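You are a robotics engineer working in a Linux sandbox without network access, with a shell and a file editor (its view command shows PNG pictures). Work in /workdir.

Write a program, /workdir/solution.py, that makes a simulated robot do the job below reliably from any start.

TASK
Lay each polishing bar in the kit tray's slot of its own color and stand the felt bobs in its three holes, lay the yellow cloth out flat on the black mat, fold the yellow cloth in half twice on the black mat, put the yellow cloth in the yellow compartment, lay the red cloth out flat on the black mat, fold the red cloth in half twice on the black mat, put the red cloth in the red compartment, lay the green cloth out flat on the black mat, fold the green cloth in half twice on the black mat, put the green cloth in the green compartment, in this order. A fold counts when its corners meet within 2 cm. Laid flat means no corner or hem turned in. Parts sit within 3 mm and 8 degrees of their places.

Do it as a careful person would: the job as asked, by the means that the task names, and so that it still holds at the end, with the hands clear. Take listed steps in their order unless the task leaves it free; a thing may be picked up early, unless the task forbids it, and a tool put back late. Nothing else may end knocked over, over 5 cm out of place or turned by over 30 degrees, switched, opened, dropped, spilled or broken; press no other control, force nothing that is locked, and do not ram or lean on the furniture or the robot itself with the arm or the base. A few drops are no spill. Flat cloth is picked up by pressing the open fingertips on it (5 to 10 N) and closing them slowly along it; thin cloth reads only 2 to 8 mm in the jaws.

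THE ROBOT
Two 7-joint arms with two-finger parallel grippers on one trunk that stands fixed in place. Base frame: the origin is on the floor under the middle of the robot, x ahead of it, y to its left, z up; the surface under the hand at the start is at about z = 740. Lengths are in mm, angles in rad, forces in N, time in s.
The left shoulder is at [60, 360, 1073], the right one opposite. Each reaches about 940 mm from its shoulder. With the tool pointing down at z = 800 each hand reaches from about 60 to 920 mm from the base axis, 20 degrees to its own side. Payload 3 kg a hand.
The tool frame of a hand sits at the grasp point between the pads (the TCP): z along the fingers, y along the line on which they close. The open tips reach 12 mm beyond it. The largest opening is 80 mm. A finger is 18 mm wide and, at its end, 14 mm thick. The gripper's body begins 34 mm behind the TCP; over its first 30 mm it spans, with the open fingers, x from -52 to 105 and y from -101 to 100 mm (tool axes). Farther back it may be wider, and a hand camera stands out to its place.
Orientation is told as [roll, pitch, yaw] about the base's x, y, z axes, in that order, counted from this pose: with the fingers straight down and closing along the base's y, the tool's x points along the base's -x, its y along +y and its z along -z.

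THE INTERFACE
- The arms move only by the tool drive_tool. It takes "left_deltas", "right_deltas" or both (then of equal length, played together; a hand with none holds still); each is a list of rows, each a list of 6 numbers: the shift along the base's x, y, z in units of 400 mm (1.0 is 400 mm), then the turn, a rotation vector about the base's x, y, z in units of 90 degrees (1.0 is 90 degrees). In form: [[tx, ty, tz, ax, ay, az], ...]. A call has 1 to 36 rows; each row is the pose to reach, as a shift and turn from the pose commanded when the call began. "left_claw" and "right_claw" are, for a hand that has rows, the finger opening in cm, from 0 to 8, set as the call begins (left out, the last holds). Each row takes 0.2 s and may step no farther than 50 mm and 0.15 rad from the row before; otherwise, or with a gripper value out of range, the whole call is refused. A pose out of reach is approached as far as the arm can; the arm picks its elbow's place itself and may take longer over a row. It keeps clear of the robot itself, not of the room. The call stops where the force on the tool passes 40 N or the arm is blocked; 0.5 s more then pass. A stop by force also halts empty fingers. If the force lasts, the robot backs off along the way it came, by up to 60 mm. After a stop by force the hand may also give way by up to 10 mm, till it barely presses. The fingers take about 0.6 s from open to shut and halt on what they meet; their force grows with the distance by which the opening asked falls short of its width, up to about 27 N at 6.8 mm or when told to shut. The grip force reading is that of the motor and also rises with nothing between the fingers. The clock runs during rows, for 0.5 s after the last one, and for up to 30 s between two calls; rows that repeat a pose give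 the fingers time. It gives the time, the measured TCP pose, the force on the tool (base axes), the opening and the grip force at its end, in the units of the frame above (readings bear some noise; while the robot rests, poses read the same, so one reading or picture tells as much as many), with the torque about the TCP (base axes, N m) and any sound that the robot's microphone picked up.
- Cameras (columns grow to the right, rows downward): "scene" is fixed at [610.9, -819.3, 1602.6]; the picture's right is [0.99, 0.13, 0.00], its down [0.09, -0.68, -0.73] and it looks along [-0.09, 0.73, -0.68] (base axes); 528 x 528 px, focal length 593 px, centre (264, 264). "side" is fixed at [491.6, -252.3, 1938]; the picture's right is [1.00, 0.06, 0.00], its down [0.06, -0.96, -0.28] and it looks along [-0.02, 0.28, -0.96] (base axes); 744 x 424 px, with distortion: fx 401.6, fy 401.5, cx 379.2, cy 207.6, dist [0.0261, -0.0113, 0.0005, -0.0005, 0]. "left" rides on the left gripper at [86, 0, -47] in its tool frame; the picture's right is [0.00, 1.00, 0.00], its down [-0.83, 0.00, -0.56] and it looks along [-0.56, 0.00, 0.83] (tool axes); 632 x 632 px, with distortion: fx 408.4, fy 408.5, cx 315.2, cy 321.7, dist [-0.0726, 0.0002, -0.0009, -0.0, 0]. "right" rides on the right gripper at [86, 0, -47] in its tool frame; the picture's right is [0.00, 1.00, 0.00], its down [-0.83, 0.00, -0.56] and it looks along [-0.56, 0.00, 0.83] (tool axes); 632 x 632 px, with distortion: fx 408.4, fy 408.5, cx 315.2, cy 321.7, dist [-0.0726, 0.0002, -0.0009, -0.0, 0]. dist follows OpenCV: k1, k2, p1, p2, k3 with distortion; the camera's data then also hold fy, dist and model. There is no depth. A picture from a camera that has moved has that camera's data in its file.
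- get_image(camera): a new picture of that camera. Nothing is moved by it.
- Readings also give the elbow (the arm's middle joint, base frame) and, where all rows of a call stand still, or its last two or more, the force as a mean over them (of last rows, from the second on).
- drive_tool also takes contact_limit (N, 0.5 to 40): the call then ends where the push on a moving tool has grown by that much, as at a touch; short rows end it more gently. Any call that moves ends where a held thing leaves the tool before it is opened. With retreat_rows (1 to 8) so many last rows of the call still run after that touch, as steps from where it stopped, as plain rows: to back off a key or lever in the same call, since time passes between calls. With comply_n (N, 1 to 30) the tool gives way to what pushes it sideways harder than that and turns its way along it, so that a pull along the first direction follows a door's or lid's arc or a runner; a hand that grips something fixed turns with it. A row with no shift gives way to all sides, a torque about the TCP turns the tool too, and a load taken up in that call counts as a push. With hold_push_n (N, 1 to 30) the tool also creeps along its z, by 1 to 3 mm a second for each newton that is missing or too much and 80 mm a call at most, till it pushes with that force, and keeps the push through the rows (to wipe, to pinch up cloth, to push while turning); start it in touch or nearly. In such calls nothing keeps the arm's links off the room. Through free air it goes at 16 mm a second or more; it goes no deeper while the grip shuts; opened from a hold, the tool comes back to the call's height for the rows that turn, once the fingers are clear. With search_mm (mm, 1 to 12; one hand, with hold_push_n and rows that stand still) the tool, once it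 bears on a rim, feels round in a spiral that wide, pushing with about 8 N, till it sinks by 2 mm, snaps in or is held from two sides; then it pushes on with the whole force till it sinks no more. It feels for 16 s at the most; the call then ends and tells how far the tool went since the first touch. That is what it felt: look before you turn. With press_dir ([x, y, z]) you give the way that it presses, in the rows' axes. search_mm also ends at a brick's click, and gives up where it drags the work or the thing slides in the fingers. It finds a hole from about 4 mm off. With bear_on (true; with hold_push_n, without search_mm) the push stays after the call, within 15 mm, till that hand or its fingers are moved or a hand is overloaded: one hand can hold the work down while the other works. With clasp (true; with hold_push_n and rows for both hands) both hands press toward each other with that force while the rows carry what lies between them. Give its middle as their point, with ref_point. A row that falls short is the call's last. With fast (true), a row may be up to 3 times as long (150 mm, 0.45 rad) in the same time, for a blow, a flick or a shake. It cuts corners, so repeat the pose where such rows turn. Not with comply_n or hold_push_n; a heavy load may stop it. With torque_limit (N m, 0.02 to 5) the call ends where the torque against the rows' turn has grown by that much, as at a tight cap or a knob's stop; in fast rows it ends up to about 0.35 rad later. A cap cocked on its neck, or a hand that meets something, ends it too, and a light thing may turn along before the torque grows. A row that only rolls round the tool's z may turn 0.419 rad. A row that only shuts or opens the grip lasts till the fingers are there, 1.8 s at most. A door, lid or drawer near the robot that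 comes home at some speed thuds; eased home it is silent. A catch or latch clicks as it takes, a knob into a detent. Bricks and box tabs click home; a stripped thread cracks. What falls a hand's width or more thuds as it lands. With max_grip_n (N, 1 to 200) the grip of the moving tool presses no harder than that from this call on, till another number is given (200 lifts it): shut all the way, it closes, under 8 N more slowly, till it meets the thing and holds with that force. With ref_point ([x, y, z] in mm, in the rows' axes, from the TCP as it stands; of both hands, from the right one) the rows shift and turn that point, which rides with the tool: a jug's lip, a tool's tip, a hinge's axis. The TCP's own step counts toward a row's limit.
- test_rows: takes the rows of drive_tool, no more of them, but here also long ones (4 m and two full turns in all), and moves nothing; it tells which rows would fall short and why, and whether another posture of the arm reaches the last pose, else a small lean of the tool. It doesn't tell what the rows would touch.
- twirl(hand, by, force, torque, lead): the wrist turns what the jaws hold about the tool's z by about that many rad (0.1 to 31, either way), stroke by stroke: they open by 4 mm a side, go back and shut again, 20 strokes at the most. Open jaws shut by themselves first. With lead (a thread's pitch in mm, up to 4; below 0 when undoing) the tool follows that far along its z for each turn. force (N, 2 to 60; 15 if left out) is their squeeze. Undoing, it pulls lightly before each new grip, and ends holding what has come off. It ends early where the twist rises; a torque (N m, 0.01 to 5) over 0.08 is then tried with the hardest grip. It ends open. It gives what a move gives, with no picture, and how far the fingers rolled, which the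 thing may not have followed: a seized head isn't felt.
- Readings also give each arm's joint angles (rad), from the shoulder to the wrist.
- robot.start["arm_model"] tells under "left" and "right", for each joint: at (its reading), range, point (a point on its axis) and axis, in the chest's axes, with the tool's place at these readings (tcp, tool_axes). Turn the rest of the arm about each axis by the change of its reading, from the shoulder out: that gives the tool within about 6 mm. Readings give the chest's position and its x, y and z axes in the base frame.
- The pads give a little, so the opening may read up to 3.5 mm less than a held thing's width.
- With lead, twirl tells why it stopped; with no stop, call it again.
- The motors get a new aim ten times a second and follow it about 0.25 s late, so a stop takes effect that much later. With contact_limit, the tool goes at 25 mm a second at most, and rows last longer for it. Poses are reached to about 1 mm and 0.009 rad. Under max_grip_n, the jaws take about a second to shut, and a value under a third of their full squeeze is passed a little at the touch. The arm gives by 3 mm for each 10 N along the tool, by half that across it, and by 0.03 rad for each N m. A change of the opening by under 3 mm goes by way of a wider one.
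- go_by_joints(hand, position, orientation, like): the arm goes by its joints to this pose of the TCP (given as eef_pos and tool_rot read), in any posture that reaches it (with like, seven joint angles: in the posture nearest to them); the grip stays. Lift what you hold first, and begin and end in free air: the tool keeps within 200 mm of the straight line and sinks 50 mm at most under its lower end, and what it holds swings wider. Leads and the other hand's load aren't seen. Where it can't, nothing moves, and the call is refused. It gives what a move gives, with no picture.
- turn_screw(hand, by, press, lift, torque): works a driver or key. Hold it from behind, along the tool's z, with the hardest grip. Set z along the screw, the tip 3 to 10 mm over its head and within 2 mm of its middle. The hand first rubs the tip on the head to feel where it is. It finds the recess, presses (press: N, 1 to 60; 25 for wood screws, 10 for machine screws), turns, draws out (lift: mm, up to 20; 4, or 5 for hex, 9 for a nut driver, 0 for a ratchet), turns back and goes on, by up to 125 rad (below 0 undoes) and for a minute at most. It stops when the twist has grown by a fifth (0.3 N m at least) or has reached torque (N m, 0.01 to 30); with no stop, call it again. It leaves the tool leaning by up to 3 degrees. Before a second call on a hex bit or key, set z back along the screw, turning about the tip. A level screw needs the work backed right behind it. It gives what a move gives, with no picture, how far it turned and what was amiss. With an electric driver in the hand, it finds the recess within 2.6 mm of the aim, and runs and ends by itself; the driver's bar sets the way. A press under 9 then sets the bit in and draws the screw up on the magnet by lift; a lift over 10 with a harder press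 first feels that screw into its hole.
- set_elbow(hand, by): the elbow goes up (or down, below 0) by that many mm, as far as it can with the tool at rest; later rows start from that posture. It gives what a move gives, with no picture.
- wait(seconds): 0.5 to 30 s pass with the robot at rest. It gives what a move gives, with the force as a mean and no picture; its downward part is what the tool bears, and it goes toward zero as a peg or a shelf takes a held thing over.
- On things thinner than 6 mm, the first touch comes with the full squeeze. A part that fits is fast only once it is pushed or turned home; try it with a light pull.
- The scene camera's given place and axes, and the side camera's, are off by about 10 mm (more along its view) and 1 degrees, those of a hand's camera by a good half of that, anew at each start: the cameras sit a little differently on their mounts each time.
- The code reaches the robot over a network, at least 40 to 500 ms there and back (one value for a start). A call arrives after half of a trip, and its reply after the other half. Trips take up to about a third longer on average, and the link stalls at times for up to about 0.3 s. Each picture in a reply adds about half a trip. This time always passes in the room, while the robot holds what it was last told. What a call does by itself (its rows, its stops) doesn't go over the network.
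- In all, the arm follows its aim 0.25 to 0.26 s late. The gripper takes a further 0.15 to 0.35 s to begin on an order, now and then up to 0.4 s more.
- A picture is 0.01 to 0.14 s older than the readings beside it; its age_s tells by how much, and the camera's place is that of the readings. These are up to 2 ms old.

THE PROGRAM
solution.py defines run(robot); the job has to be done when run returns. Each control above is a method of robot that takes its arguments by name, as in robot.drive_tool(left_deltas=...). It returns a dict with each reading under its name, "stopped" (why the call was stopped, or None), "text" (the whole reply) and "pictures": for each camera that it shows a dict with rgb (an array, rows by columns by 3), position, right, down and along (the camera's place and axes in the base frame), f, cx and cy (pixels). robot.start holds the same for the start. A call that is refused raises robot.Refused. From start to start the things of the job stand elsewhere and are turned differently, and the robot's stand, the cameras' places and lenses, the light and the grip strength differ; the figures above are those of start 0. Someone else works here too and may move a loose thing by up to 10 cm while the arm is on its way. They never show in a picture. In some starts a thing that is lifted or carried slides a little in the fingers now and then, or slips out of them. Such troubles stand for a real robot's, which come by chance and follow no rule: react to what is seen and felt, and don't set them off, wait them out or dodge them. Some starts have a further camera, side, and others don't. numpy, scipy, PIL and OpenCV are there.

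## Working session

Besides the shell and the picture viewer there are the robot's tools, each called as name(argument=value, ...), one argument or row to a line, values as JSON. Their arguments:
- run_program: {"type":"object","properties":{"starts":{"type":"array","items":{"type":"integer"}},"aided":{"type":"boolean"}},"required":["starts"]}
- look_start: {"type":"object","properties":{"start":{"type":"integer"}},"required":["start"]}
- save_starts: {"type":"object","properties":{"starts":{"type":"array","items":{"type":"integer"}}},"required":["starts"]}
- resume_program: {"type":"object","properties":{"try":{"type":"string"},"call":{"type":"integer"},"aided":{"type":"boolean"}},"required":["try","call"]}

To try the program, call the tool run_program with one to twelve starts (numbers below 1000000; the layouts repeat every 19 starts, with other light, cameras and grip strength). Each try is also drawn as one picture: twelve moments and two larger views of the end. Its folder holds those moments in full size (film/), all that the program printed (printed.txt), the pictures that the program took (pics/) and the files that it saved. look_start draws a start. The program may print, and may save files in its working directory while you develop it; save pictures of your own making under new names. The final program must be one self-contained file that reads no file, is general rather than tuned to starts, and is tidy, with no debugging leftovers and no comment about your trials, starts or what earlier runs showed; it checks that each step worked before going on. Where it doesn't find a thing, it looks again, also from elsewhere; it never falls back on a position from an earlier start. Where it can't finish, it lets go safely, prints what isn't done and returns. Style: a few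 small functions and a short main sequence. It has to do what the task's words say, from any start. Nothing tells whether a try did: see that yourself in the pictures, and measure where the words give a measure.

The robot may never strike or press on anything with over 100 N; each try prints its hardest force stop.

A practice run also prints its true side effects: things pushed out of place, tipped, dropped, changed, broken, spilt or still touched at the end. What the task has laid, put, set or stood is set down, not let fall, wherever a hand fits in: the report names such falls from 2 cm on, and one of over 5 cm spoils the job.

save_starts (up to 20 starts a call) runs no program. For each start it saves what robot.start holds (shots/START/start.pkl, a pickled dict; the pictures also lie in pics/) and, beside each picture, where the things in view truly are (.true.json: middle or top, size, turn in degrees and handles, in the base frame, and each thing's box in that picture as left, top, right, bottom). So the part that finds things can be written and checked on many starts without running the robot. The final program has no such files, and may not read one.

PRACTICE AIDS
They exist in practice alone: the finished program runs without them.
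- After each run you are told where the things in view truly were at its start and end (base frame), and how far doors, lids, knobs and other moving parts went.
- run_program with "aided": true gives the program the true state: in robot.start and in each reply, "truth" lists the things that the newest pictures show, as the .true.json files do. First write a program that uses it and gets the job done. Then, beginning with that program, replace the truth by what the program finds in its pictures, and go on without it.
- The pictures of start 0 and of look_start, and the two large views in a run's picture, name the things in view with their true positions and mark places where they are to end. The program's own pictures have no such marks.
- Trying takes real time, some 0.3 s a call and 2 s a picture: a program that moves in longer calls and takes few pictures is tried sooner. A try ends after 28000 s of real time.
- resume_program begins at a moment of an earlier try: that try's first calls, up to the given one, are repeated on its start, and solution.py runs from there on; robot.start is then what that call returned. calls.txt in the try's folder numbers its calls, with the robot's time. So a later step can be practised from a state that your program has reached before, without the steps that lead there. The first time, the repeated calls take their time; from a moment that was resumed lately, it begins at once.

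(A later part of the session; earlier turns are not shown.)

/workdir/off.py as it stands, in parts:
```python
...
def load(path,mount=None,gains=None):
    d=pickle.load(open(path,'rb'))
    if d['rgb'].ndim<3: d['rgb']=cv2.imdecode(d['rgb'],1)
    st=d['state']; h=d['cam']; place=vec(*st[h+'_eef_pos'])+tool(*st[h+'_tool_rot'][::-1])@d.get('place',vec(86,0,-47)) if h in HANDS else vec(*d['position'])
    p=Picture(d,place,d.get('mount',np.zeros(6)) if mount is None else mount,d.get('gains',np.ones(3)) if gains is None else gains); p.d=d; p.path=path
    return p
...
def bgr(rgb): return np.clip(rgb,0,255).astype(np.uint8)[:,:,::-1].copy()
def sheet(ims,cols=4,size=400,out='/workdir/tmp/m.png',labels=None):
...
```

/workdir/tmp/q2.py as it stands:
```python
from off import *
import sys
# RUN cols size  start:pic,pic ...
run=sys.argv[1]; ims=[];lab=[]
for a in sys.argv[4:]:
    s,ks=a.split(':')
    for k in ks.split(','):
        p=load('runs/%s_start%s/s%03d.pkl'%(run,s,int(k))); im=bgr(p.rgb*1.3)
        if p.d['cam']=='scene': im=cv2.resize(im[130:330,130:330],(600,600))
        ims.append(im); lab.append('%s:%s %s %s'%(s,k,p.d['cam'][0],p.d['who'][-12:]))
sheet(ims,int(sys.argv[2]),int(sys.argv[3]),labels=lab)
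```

View /workdir/tmp/m1.png

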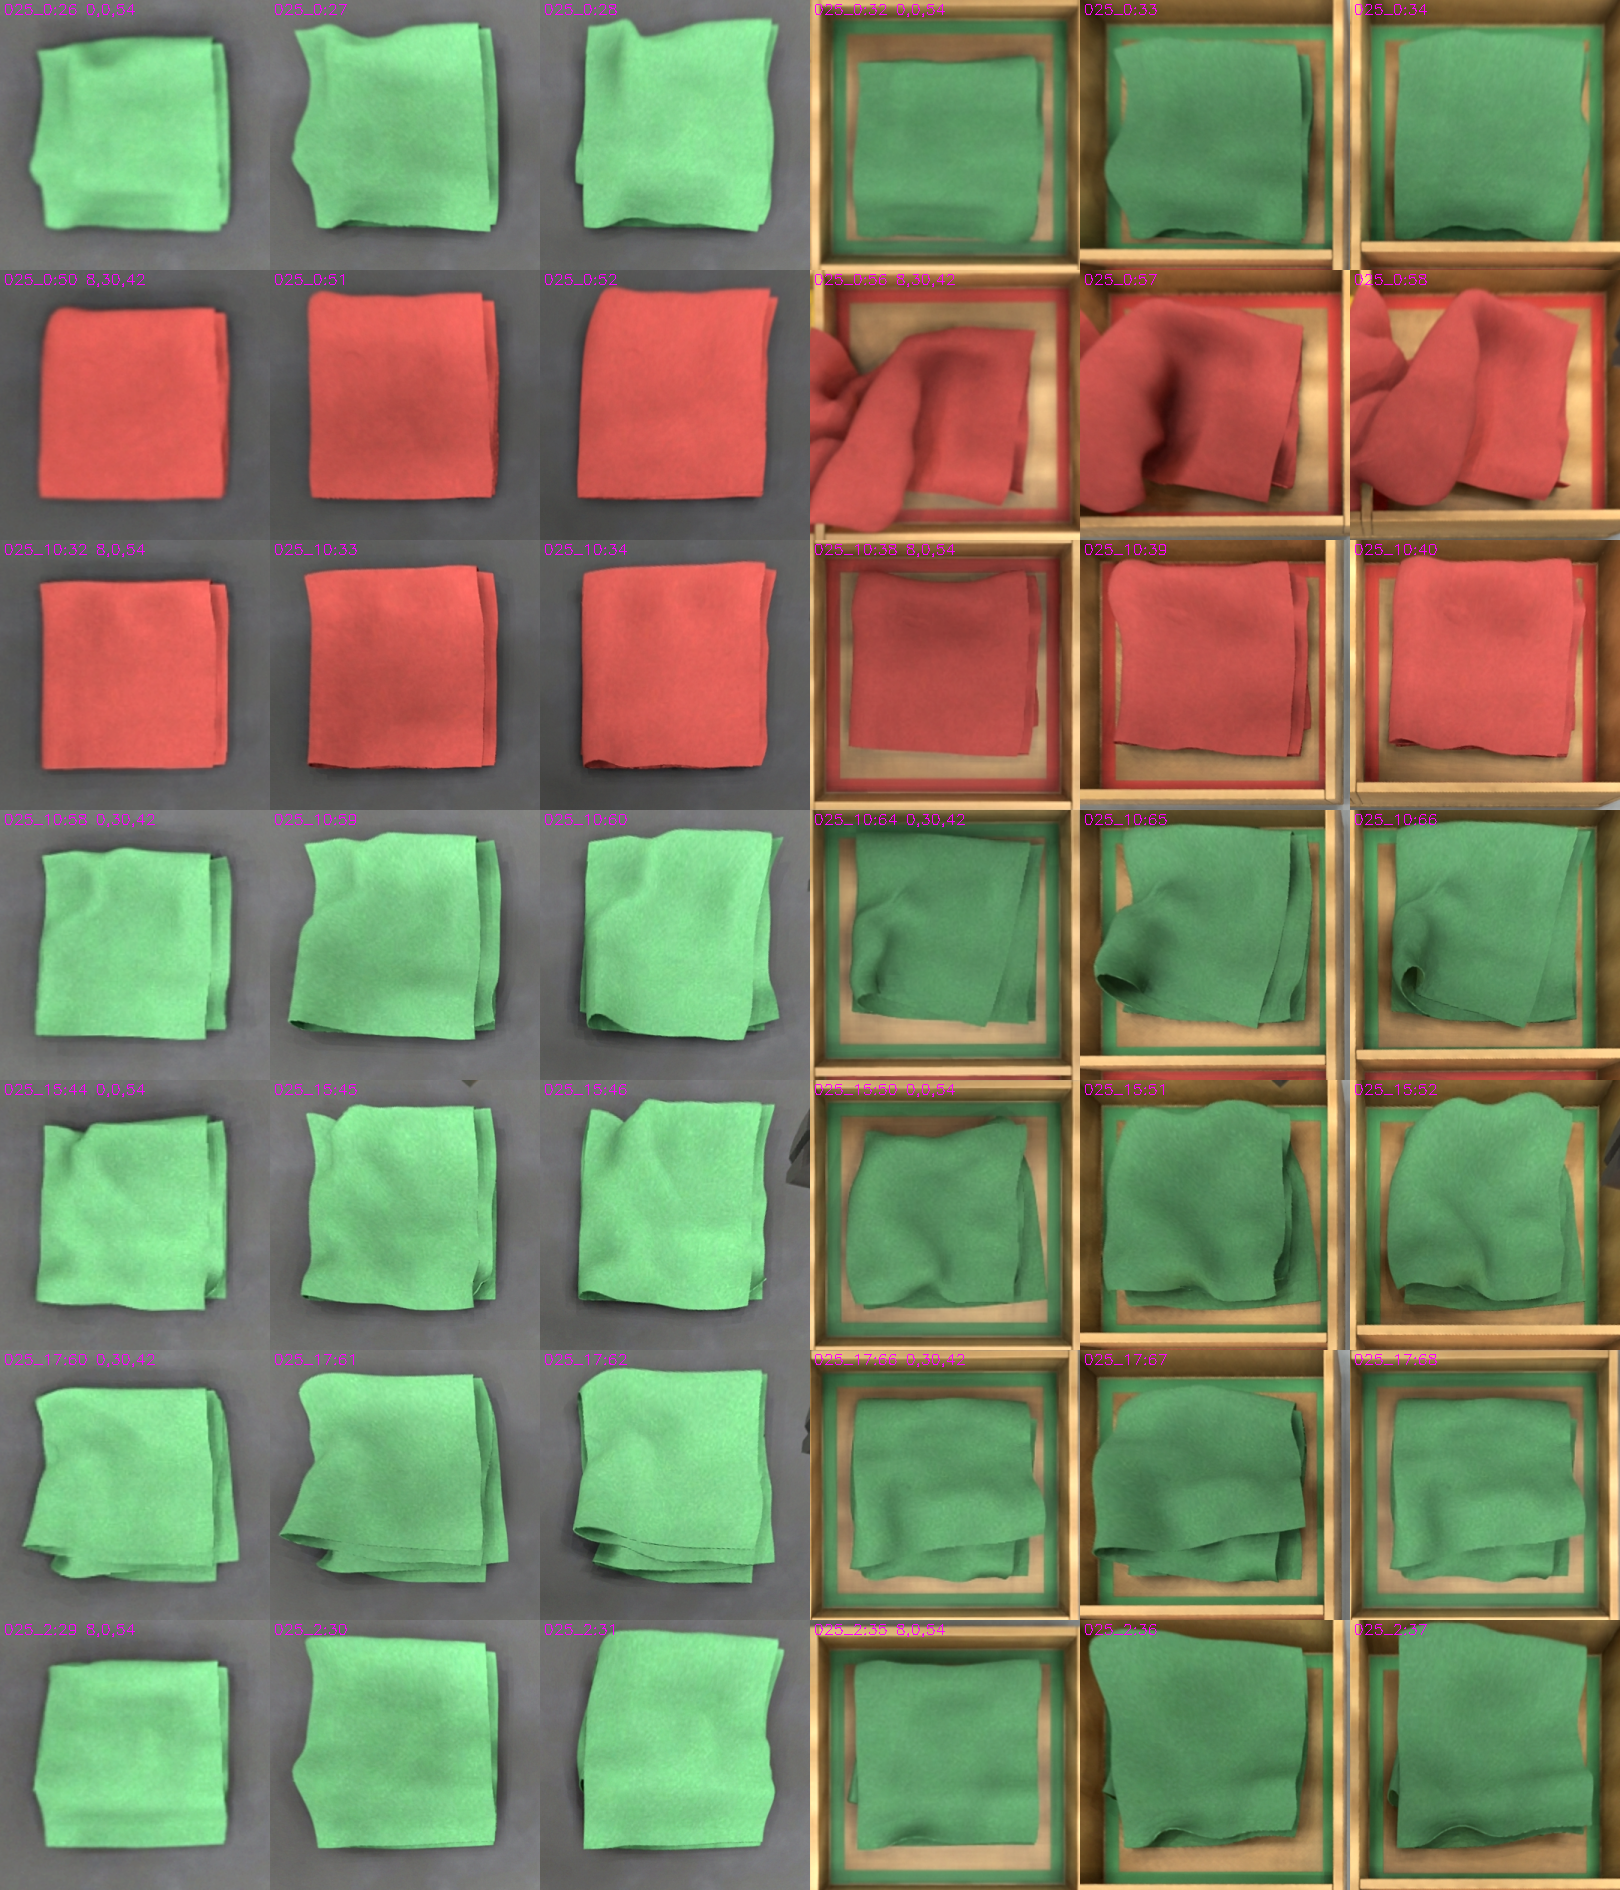

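View /workdir/tmp/m2.png

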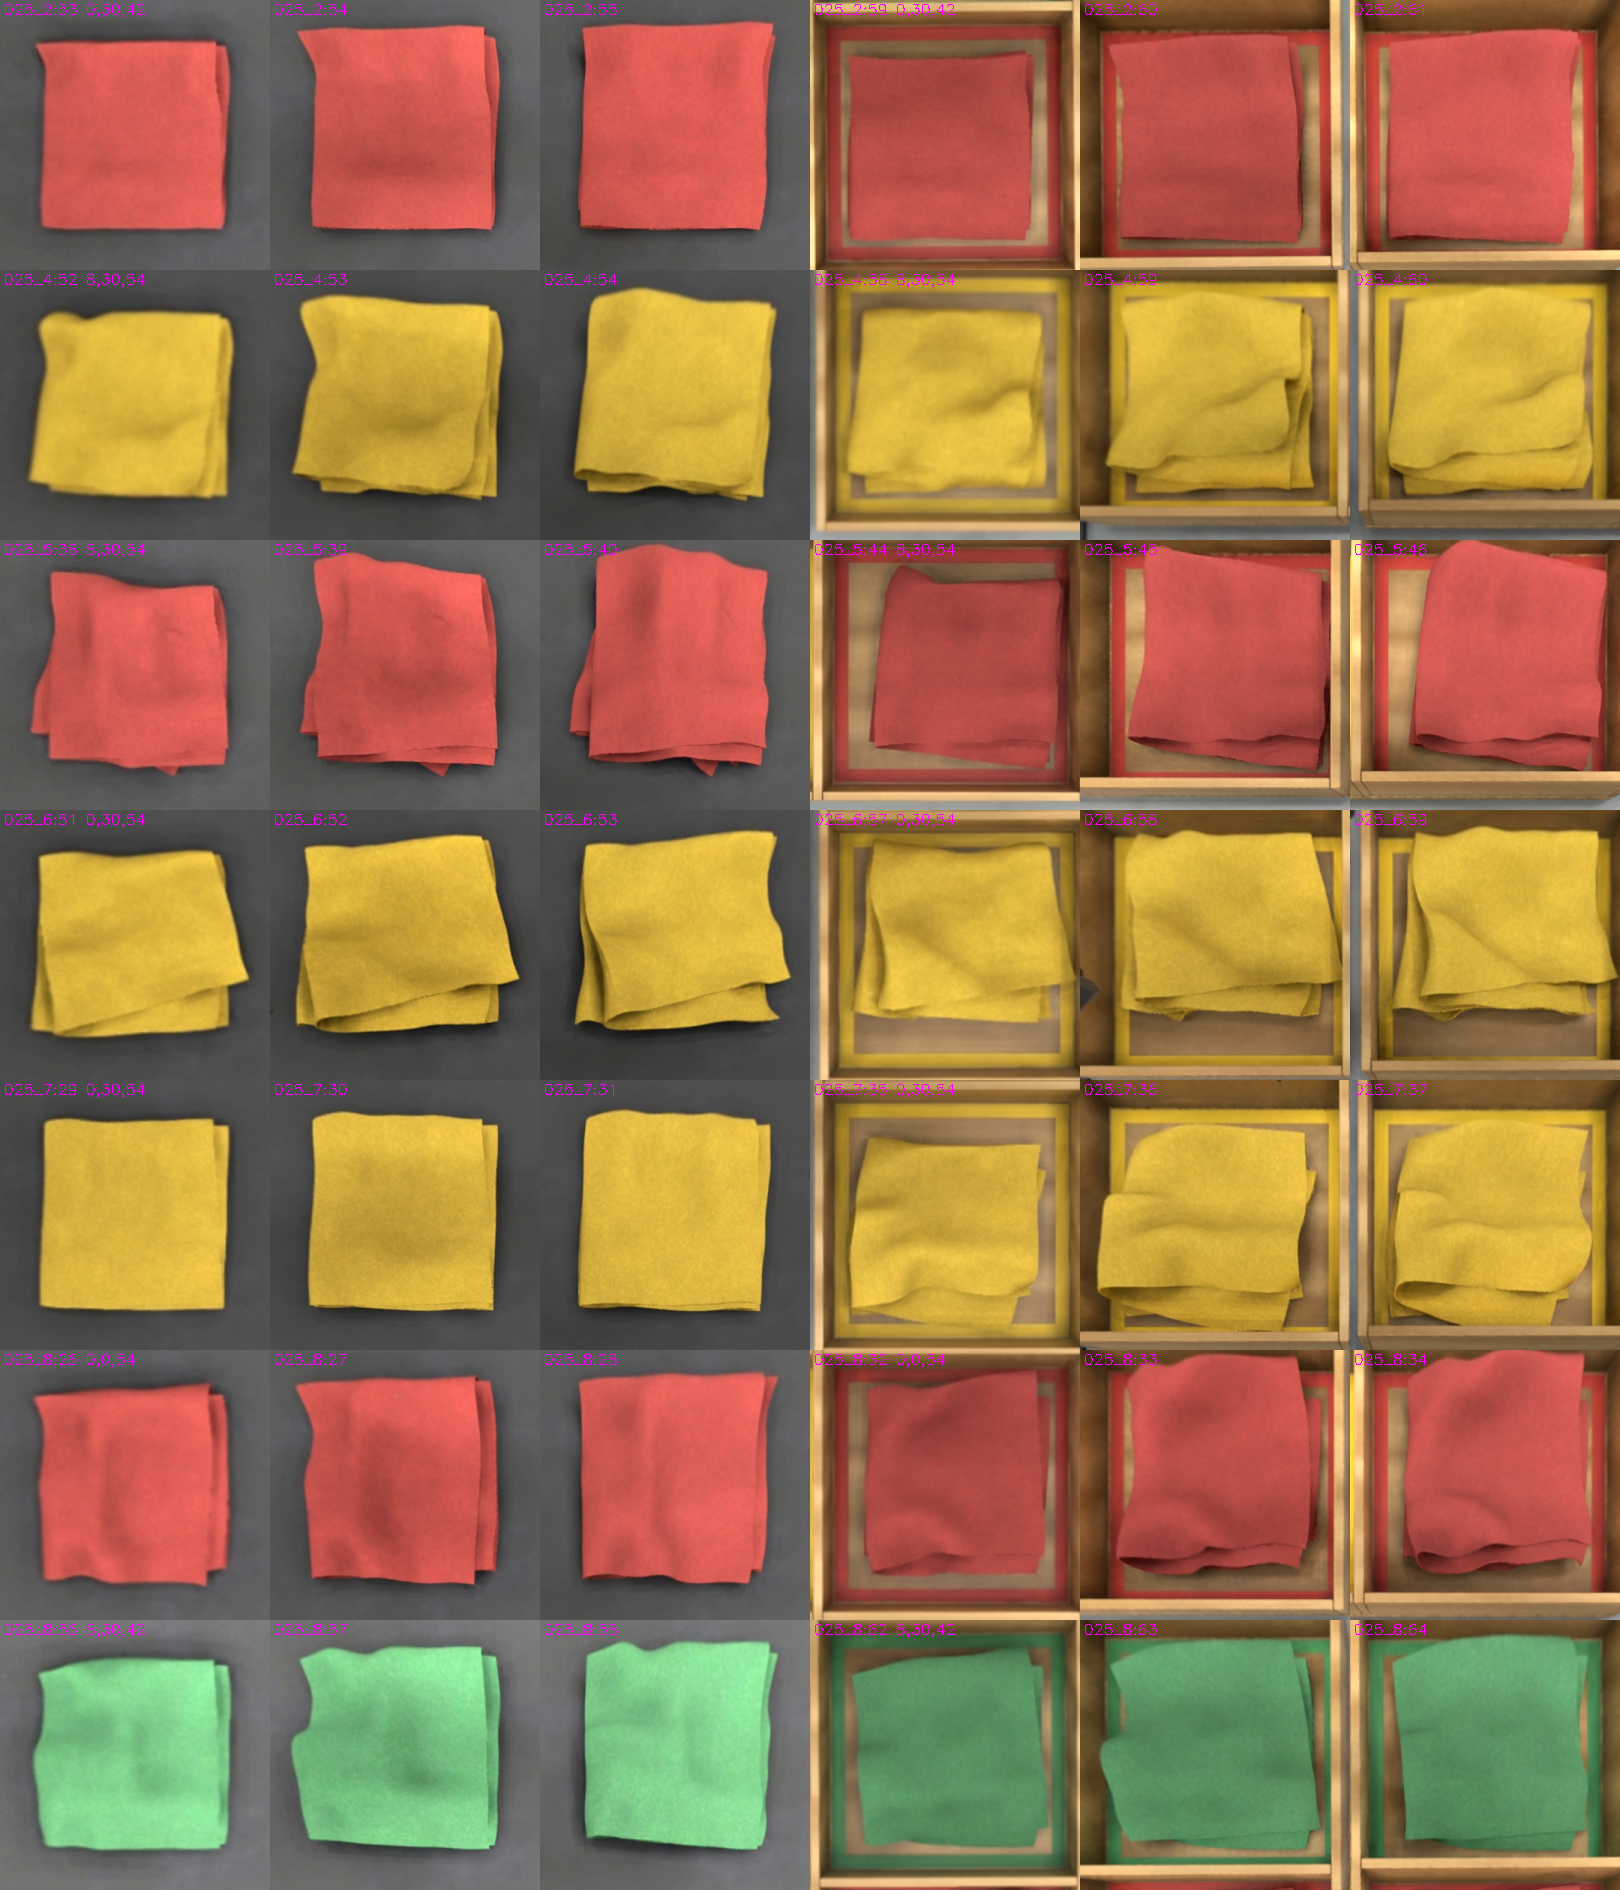

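```bash
cd /workdir && ./py tmp/q2.py 025 6 300 7:33,34 4:56,57 10:62,63 15:48,49 8:30,31 0:54,55 2:57,58 2:33,34 10:36,37 0:30,31 8:60,61 5:42,43; grep -n -A32 'pic 32 ' runs/025_start7/log.txt | cut -c1-190
```

```text
204:  pic 32 right put_away/find_tray/survey
205-t353 put_away/clamp_crease/touch/travel n12 r[549.8,146.3,828.4] F[0,0,0] w54.0 g0 
206-t355 put_away/clamp_crease/touch n3 r[552.3,141.8,769.2] F[0,0,0] w54.0 g0 
207-t356 put_away/clamp_crease/touch n3 r[553.6,143.9,761.1] F[1,0,0] w54.0 g0 
208-t357 put_away/clamp_crease/touch n3 r[552.2,143.9,757.4] F[0,0,0] w54.0 g0 
209-t359 put_away/clamp_crease/touch/press n3 r[552.5,144.1,756.6] F[-2,-4,11] w54.0 g0 T[6,5] 
210-LEVER 2.60 6.00 756.60
211-t360 put_away/clamp_crease n2 r[550.7,144.1,756.9] F[4,2,7] w46.4 g1 T[10,-1] 
212-t361 put_away/clamp_crease n3 r[545.7,143.9,756.6] F[6,3,10] w36.9 g1 T[20,1] 
213-t363 put_away/clamp_crease n3 r[540.8,143.2,756.9] F[8,0,9] w32.1 g3 T[31,-9] 
214-t364 put_away/clamp_crease n2 r[538.8,142.6,756.8] F[10,0,9] w24.0 g5 T[36,3] 
215-t365 put_away/clamp_crease n3 r[529.7,143.2,757.3] F[1,0,1] w15.4 g0 T[2,-1] stopped in row 3 (right hand): the held thing left the tool; the commanded pose is now the measured 
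216-t367 put_away/clamp_crease n1 r[529.4,142.7,757.2] F[-1,-2,8] w7.5 g0 T[9,2] 
217-t368 put_away/clamp_crease n1 r[530.0,142.8,756.9] F[0,-3,8] w2.8 g18 T[0,3] 
218-t369 put_away/clamp_crease n1 r[530.0,142.8,756.9] F[0,-3,8] w2.8 g18 
219-  pic 33 right put_away/clamp_crease/peek
220-CLAMP 2.80
221-t371 put_away/clamp_crease/lift n2 r[529.6,144.1,777.8] F[0,0,0] w2.8 g18 
222-t374 put_away n11 r[488.9,143.4,911.8] F[0,0,0] w2.8 g18 
223-HANGW 2.80
224-  pic 34 right put_away/peek
225-t378 put_away n18 r[366.0,-120.9,911.3] F[0,1,-1] w2.8 g18 
226-t382 put_away n17 r[452.7,-122.3,769.3] F[-1,0,0] w2.8 g18 
227-t384 put_away/let_go n1 r[452.6,-122.3,769.3] F[0,0,-1] w39.5 g0 
228-t386 put_away/let_go n6 r[465.0,-122.8,860.5] F[0,0,0] w39.5 g0 
229-t389 put_away n13 r[460.5,-122.1,990.0] F[0,0,0] w79.4 g0 
230-  pic 35 right put_away
231-STOWED 0.261 [414.4,-112.4,751.9] 137.20 130.19 1.52
232-t392 put_away/peek/two n8 r[364.3,-163.1,872.9] F[1,1,0] w79.4 g0 
233-  pic 36 right put_away/peek/two
234-t395 put_away/peek/two n9 r[356.9,-81.7,871.3] F[1,0,0] w79.4 g0 
235-  pic 37 right put_away/peek/two
236-DONE yellow True
```

View /workdir/tmp/m.png

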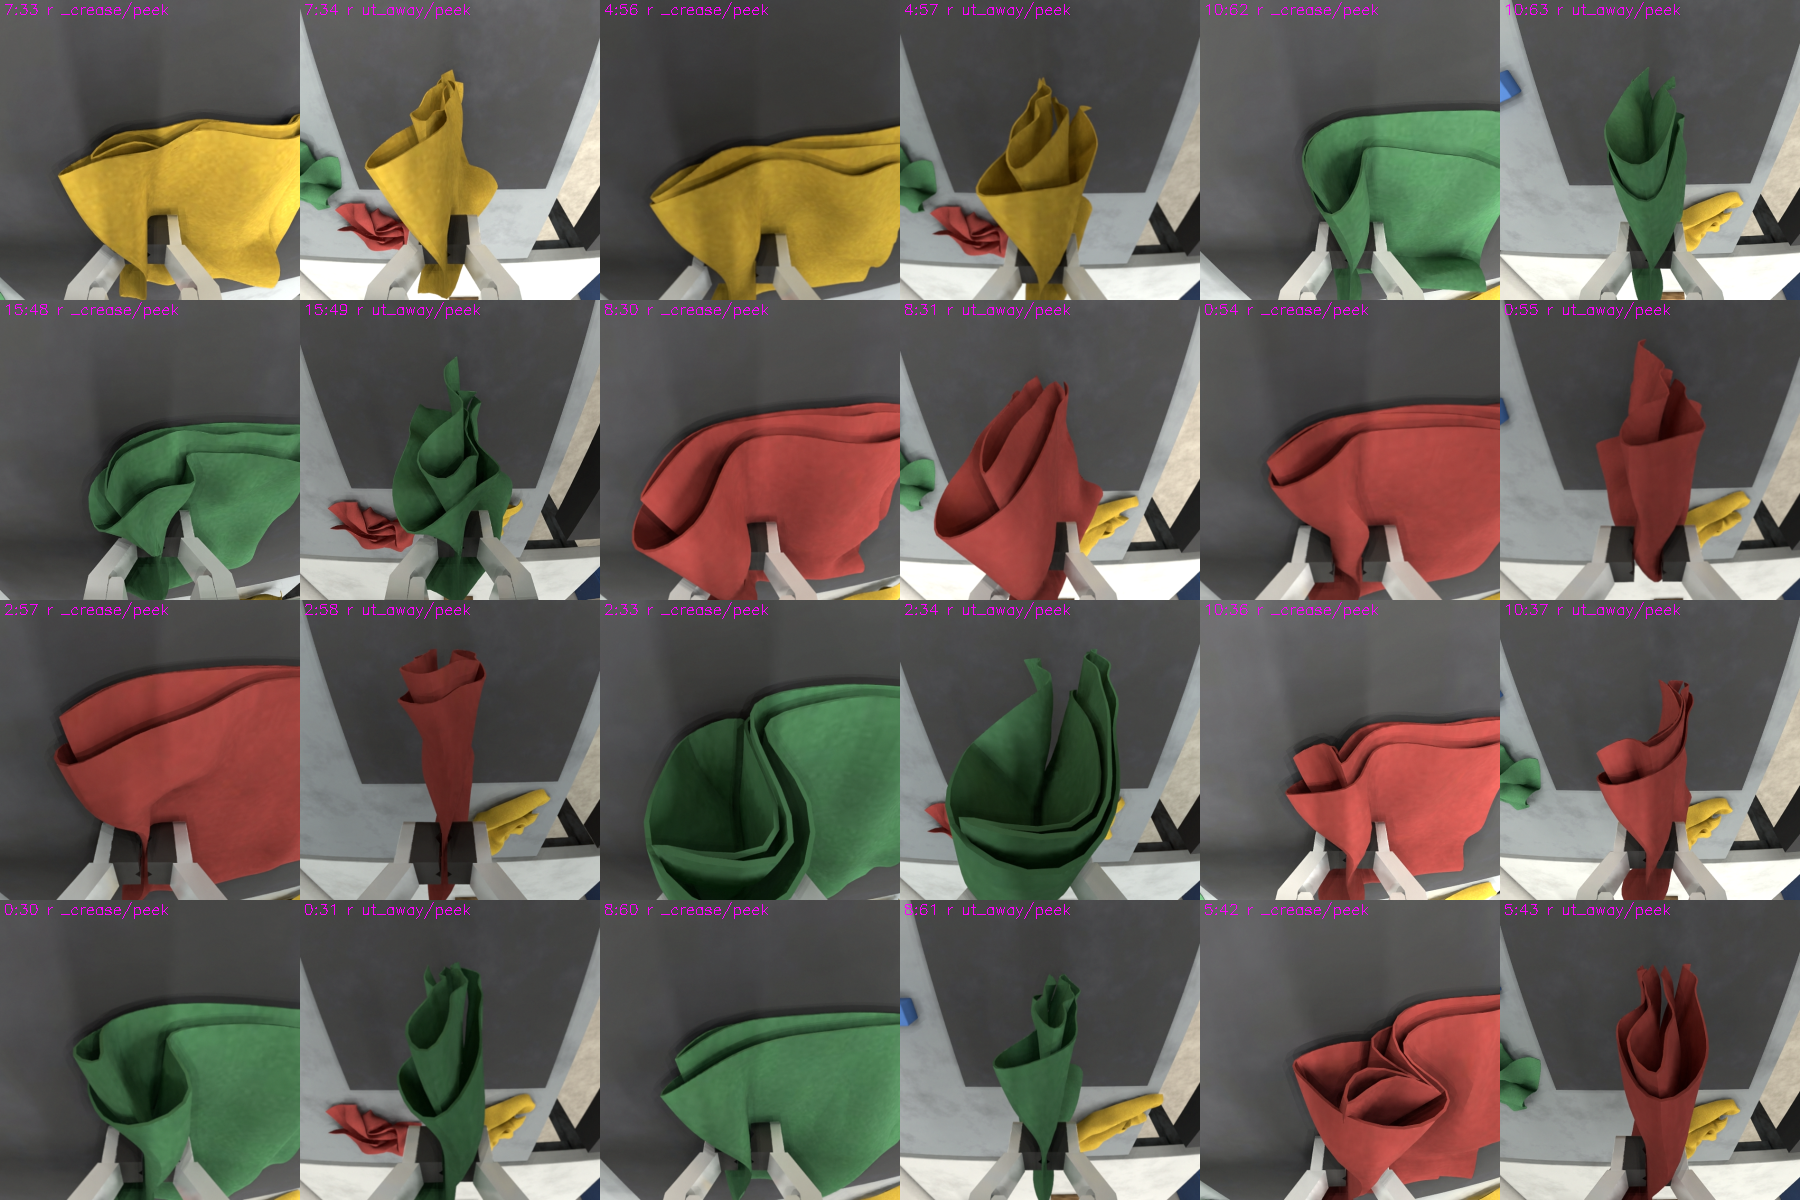

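```bash
cd /workdir && cat > tmp/z.py <<'E'
from off import *
import sys
run=sys.argv[1]; ims=[];lab=[]
for a in sys.argv[4:]:
    s,ks=a.split(':')
    for k in ks.split(','):
        p=load('runs/%s_start%s/s%03d.pkl'%(run,s,int(k))); im=p.rgb[130:510,120:500]; im=bgr(im*(245/np.percentile(im,99.5)))
        ims.append(im); lab.append('%s:%s'%(s,k))
sheet(ims,int(sys.argv[2]),int(sys.argv[3]),labels=lab)
E
./py tmp/z.py 025 3 600 2:30,31,37 0:27,28,34
```

```text
(no output)
```

View /workdir/tmp/m.png

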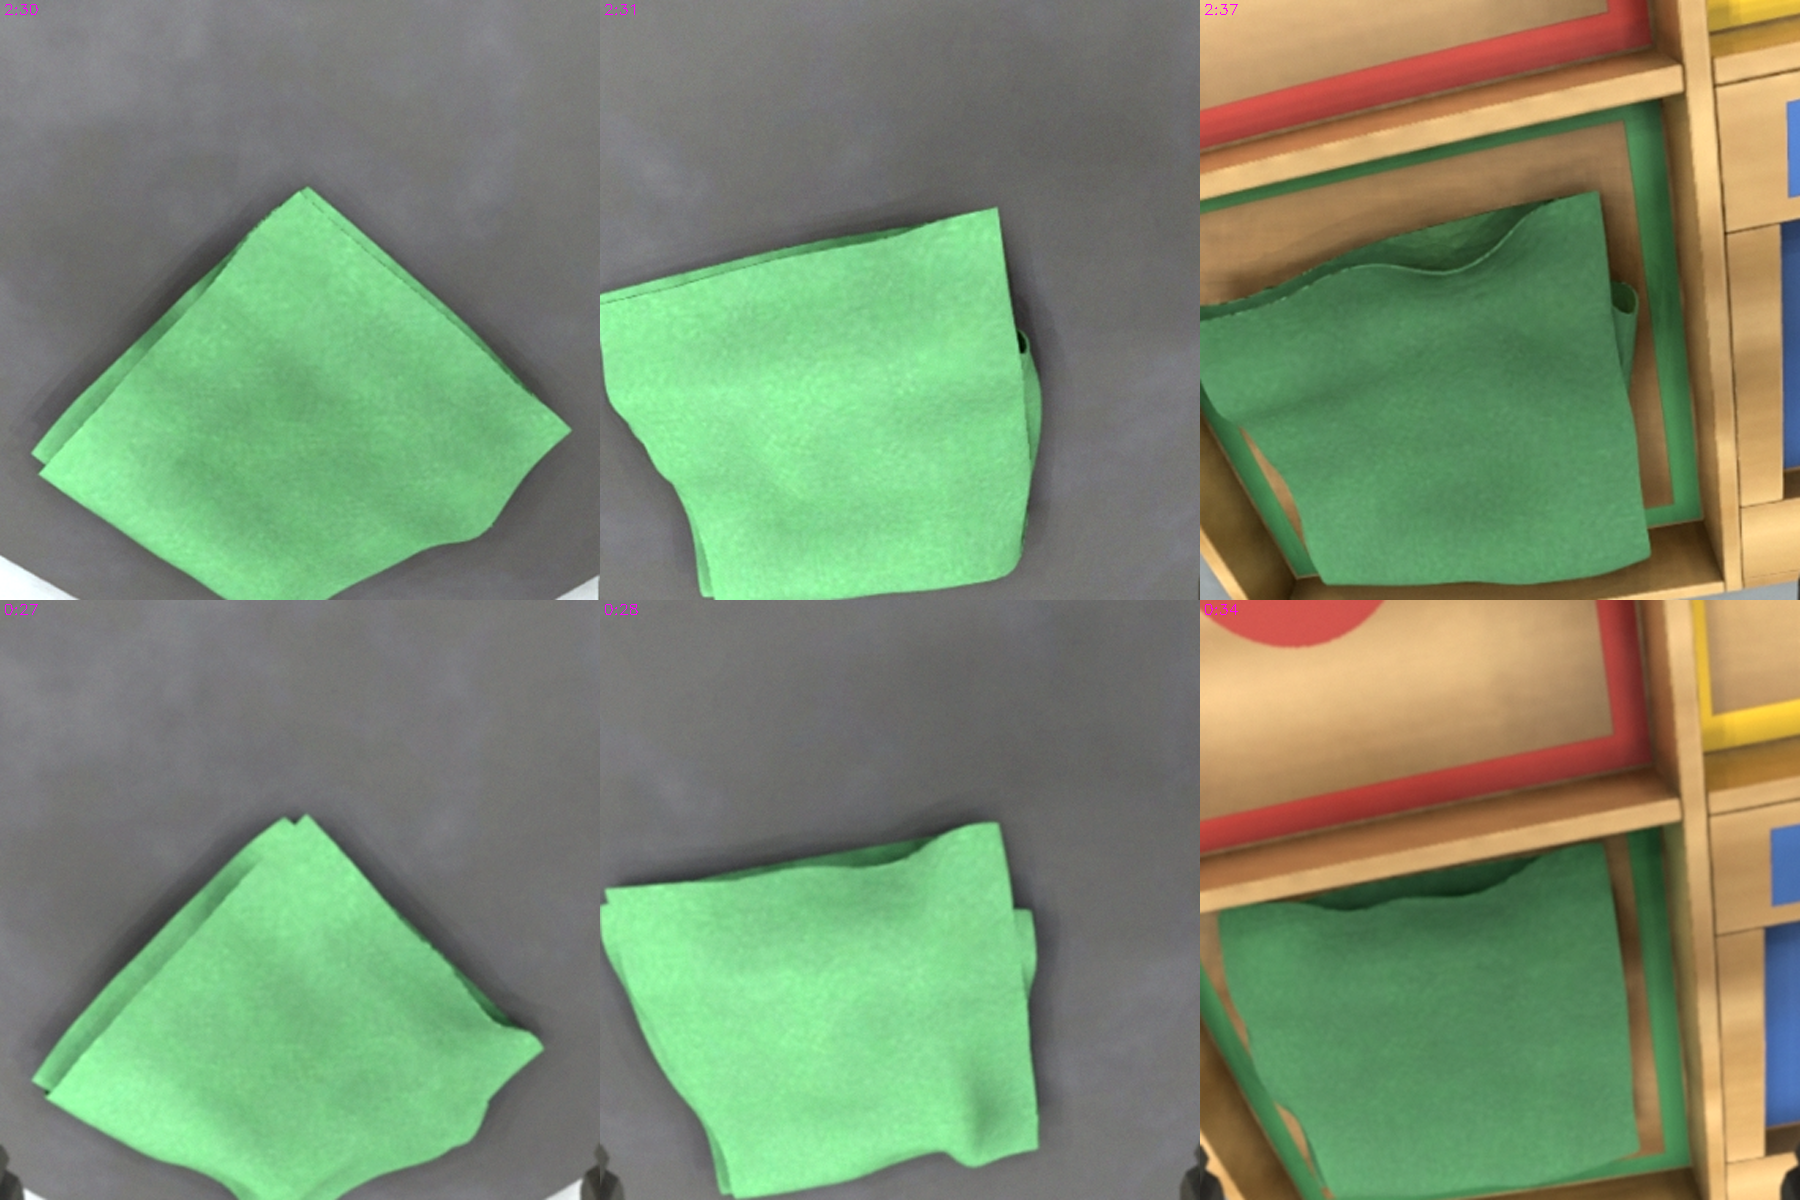

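```bash
cd /workdir && grep -n -B42 'pic 29 ' runs/025_start2/log.txt | cut -c1-200; ./py tmp/q2.py 025 4 450 2:25,26,27,28,29,33,34,36 0:22,23,24,25
```

```text
154-PINCH 48.00 [('l', 2.2, 2.2), ('r', 2.1, 1.9)]
155-t241 fold_once/lay/hang n26 l[345.6,148.1,914.8] F[-1,0,0] w2.2 g10 r[501.1,-3.2,915.9] F[-1,0,0] w2.1 g15 
156-t243 fold_once/lay/pull_taut n6 l[339.7,155.1,916.0] F[2,-1,0] w2.2 g10 stopped in row 6 (left hand): the force on the tool changed by as much as was asked; the commanded p
157-t247 fold_once/lay n15 l[433.5,240.4,760.6] F[0,0,1] w2.3 g11 r[590.2,83.5,761.7] F[0,1,0] w2.1 g16 
158-t248 fold_once/let_go n1 l[433.5,240.3,760.7] F[-1,0,1] w40.4 g0 r[591.2,83.4,761.9] F[0,0,1] w40.2 g0 
159-t250 fold_once/let_go n6 l[453.5,261.2,850.3] F[0,1,0] w40.4 g0 r[610.8,102.6,850.8] F[0,0,0] w40.2 g0 
160-t252 fold_once/view_mat/park n7 l[428.5,431.6,1061.2] F[0,0,1] w40.4 g0 
161-t254 fold_once/view_mat/travel n9 r[481.2,82.2,1055.4] F[0,-1,0] w79.8 g0 
162-  pic 25 right fold_once/view_mat
163-CLOTH 0.527 [477.5,129.7,745.3] 251.73 127.28 -0.79
164-   QUAD [123.9,249.7,123.1,250.5] diag 279.11 278.73 stray 5.75
165-t257 fold_again/bare_lower_hem/close_view/travel n9 r[432.6,85.5,844.8] F[0,0,0] w47.9 g0 
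166-  pic 26 right fold_again/bare_lower_hem/close_view
167-t258 fold_again/bare_lower_hem/touch/travel n2 r[448.8,101.8,827.2] F[1,0,0] w59.8 g0 
168-t259 fold_again/bare_lower_hem/touch n3 r[449.8,101.1,767.3] F[0,0,0] w59.8 g0 
169-t260 fold_again/bare_lower_hem/touch n3 r[449.8,102.5,760.2] F[-1,0,0] w59.8 g0 
170-t261 fold_again/bare_lower_hem/touch n3 r[449.3,101.9,757.6] F[0,1,2] w59.8 g0 
171-t262 fold_again/bare_lower_hem/touch/press n3 r[449.3,102.0,757.2] F[0,-1,4] w59.8 g0 T[4,1] 
172-t264 fold_again/bare_lower_hem/slide n6 r[461.5,113.8,757.2] F[-2,-2,4] w59.8 g0 T[11,7] 
173-t265 fold_again/bare_lower_hem/lift n1 r[460.0,113.1,775.7] F[0,0,0] w59.8 g0 
174-t266 fold_again/bare_lower_hem/close_view/travel n5 r[435.8,86.8,842.0] F[0,-1,0] w47.9 g0 
175-  pic 27 right fold_again/bare_lower_hem/close_view
176-BARED 17.00 0.67 16.33
177-t268 fold_again/pinch/touch/travel n2 r[433.0,86.5,827.6] F[0,0,0] w47.9 g0 
178-t271 fold_again/pinch/touch/travel n9 l[518.1,167.2,826.7] F[0,0,0] w48.4 g0 
179-t272 fold_again/pinch/touch n3 l[515.7,169.5,768.4] F[1,0,1] w48.4 g0 r[435.0,85.7,768.6] F[0,0,0] w47.9 g0 
180-t273 fold_again/pinch/touch n3 l[516.1,169.0,762.3] F[0,-1,1] w48.4 g0 r[433.4,86.1,760.4] F[0,0,0] w47.9 g0 
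181-t275 fold_again/pinch/touch n4 l[516.7,168.7,757.5] F[1,-3,3] w48.3 g0 r[432.5,86.4,756.6] F[0,0,2] w47.9 g0 
182-t276 fold_again/pinch/touch/press n3 l[516.8,168.6,757.5] F[1,-2,5] w48.3 g0 T[1,6] r[432.5,86.3,756.5] F[-2,-3,7] w47.9 g0 T[-9,-5] 
183-t282 fold_again/pinch n1 l[516.8,169.1,757.4] F[-3,1,14] w2.1 g12 T[24,7] r[432.1,88.2,756.5] F[-1,2,7] w2.1 g13 T[-7,-4] 
184-t284 fold_again/pinch/lift n1 l[516.9,169.3,766.3] F[-1,0,1] w2.0 g12 r[432.4,86.2,762.4] F[0,1,0] w2.1 g12 
185-PINCH 48.00 [('l', 2.1, 2.0), ('r', 2.1, 2.1)]
186-t285 fold_again n4 l[516.9,169.0,806.8] F[0,0,0] w2.0 g12 r[432.4,85.3,807.5] F[0,0,-1] w2.1 g12 
187-  pic 28 right fold_again/sags
188-UNDER 0.00
189-t288 fold_again/lay/hang n14 l[419.6,201.7,916.4] F[0,-1,0] w2.0 g11 r[420.3,83.0,916.0] F[-1,0,0] w2.1 g13 
190-t290 fold_again/lay/pull_taut n5 l[420.1,209.6,917.1] F[0,-2,0] w2.0 g11 stopped in row 5 (left hand): the force on the tool changed by as much as was asked; the commanded p
191-t294 fold_again/lay n15 l[545.9,204.3,765.0] F[1,-2,1] w2.0 g11 r[547.1,81.6,764.7] F[0,1,-1] w2.1 g12 
192-t295 fold_again/let_go n1 l[545.5,204.1,763.8] F[1,0,0] w40.0 g0 r[547.2,81.5,764.7] F[0,0,-1] w40.2 g0 
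193-t297 fold_again/let_go n6 l[575.2,204.0,853.1] F[0,0,-1] w40.0 g0 r[575.7,81.0,853.6] F[1,0,-1] w40.2 g0 
194-t299 fold_again/view_mat/park n8 l[429.1,431.1,1059.7] F[0,1,-1] w40.0 g0 
195-t301 fold_again/view_mat/travel n7 r[478.5,79.7,1058.4] F[0,-1,1] w80.0 g0 
196:  pic 29 right fold_again/view_mat
```

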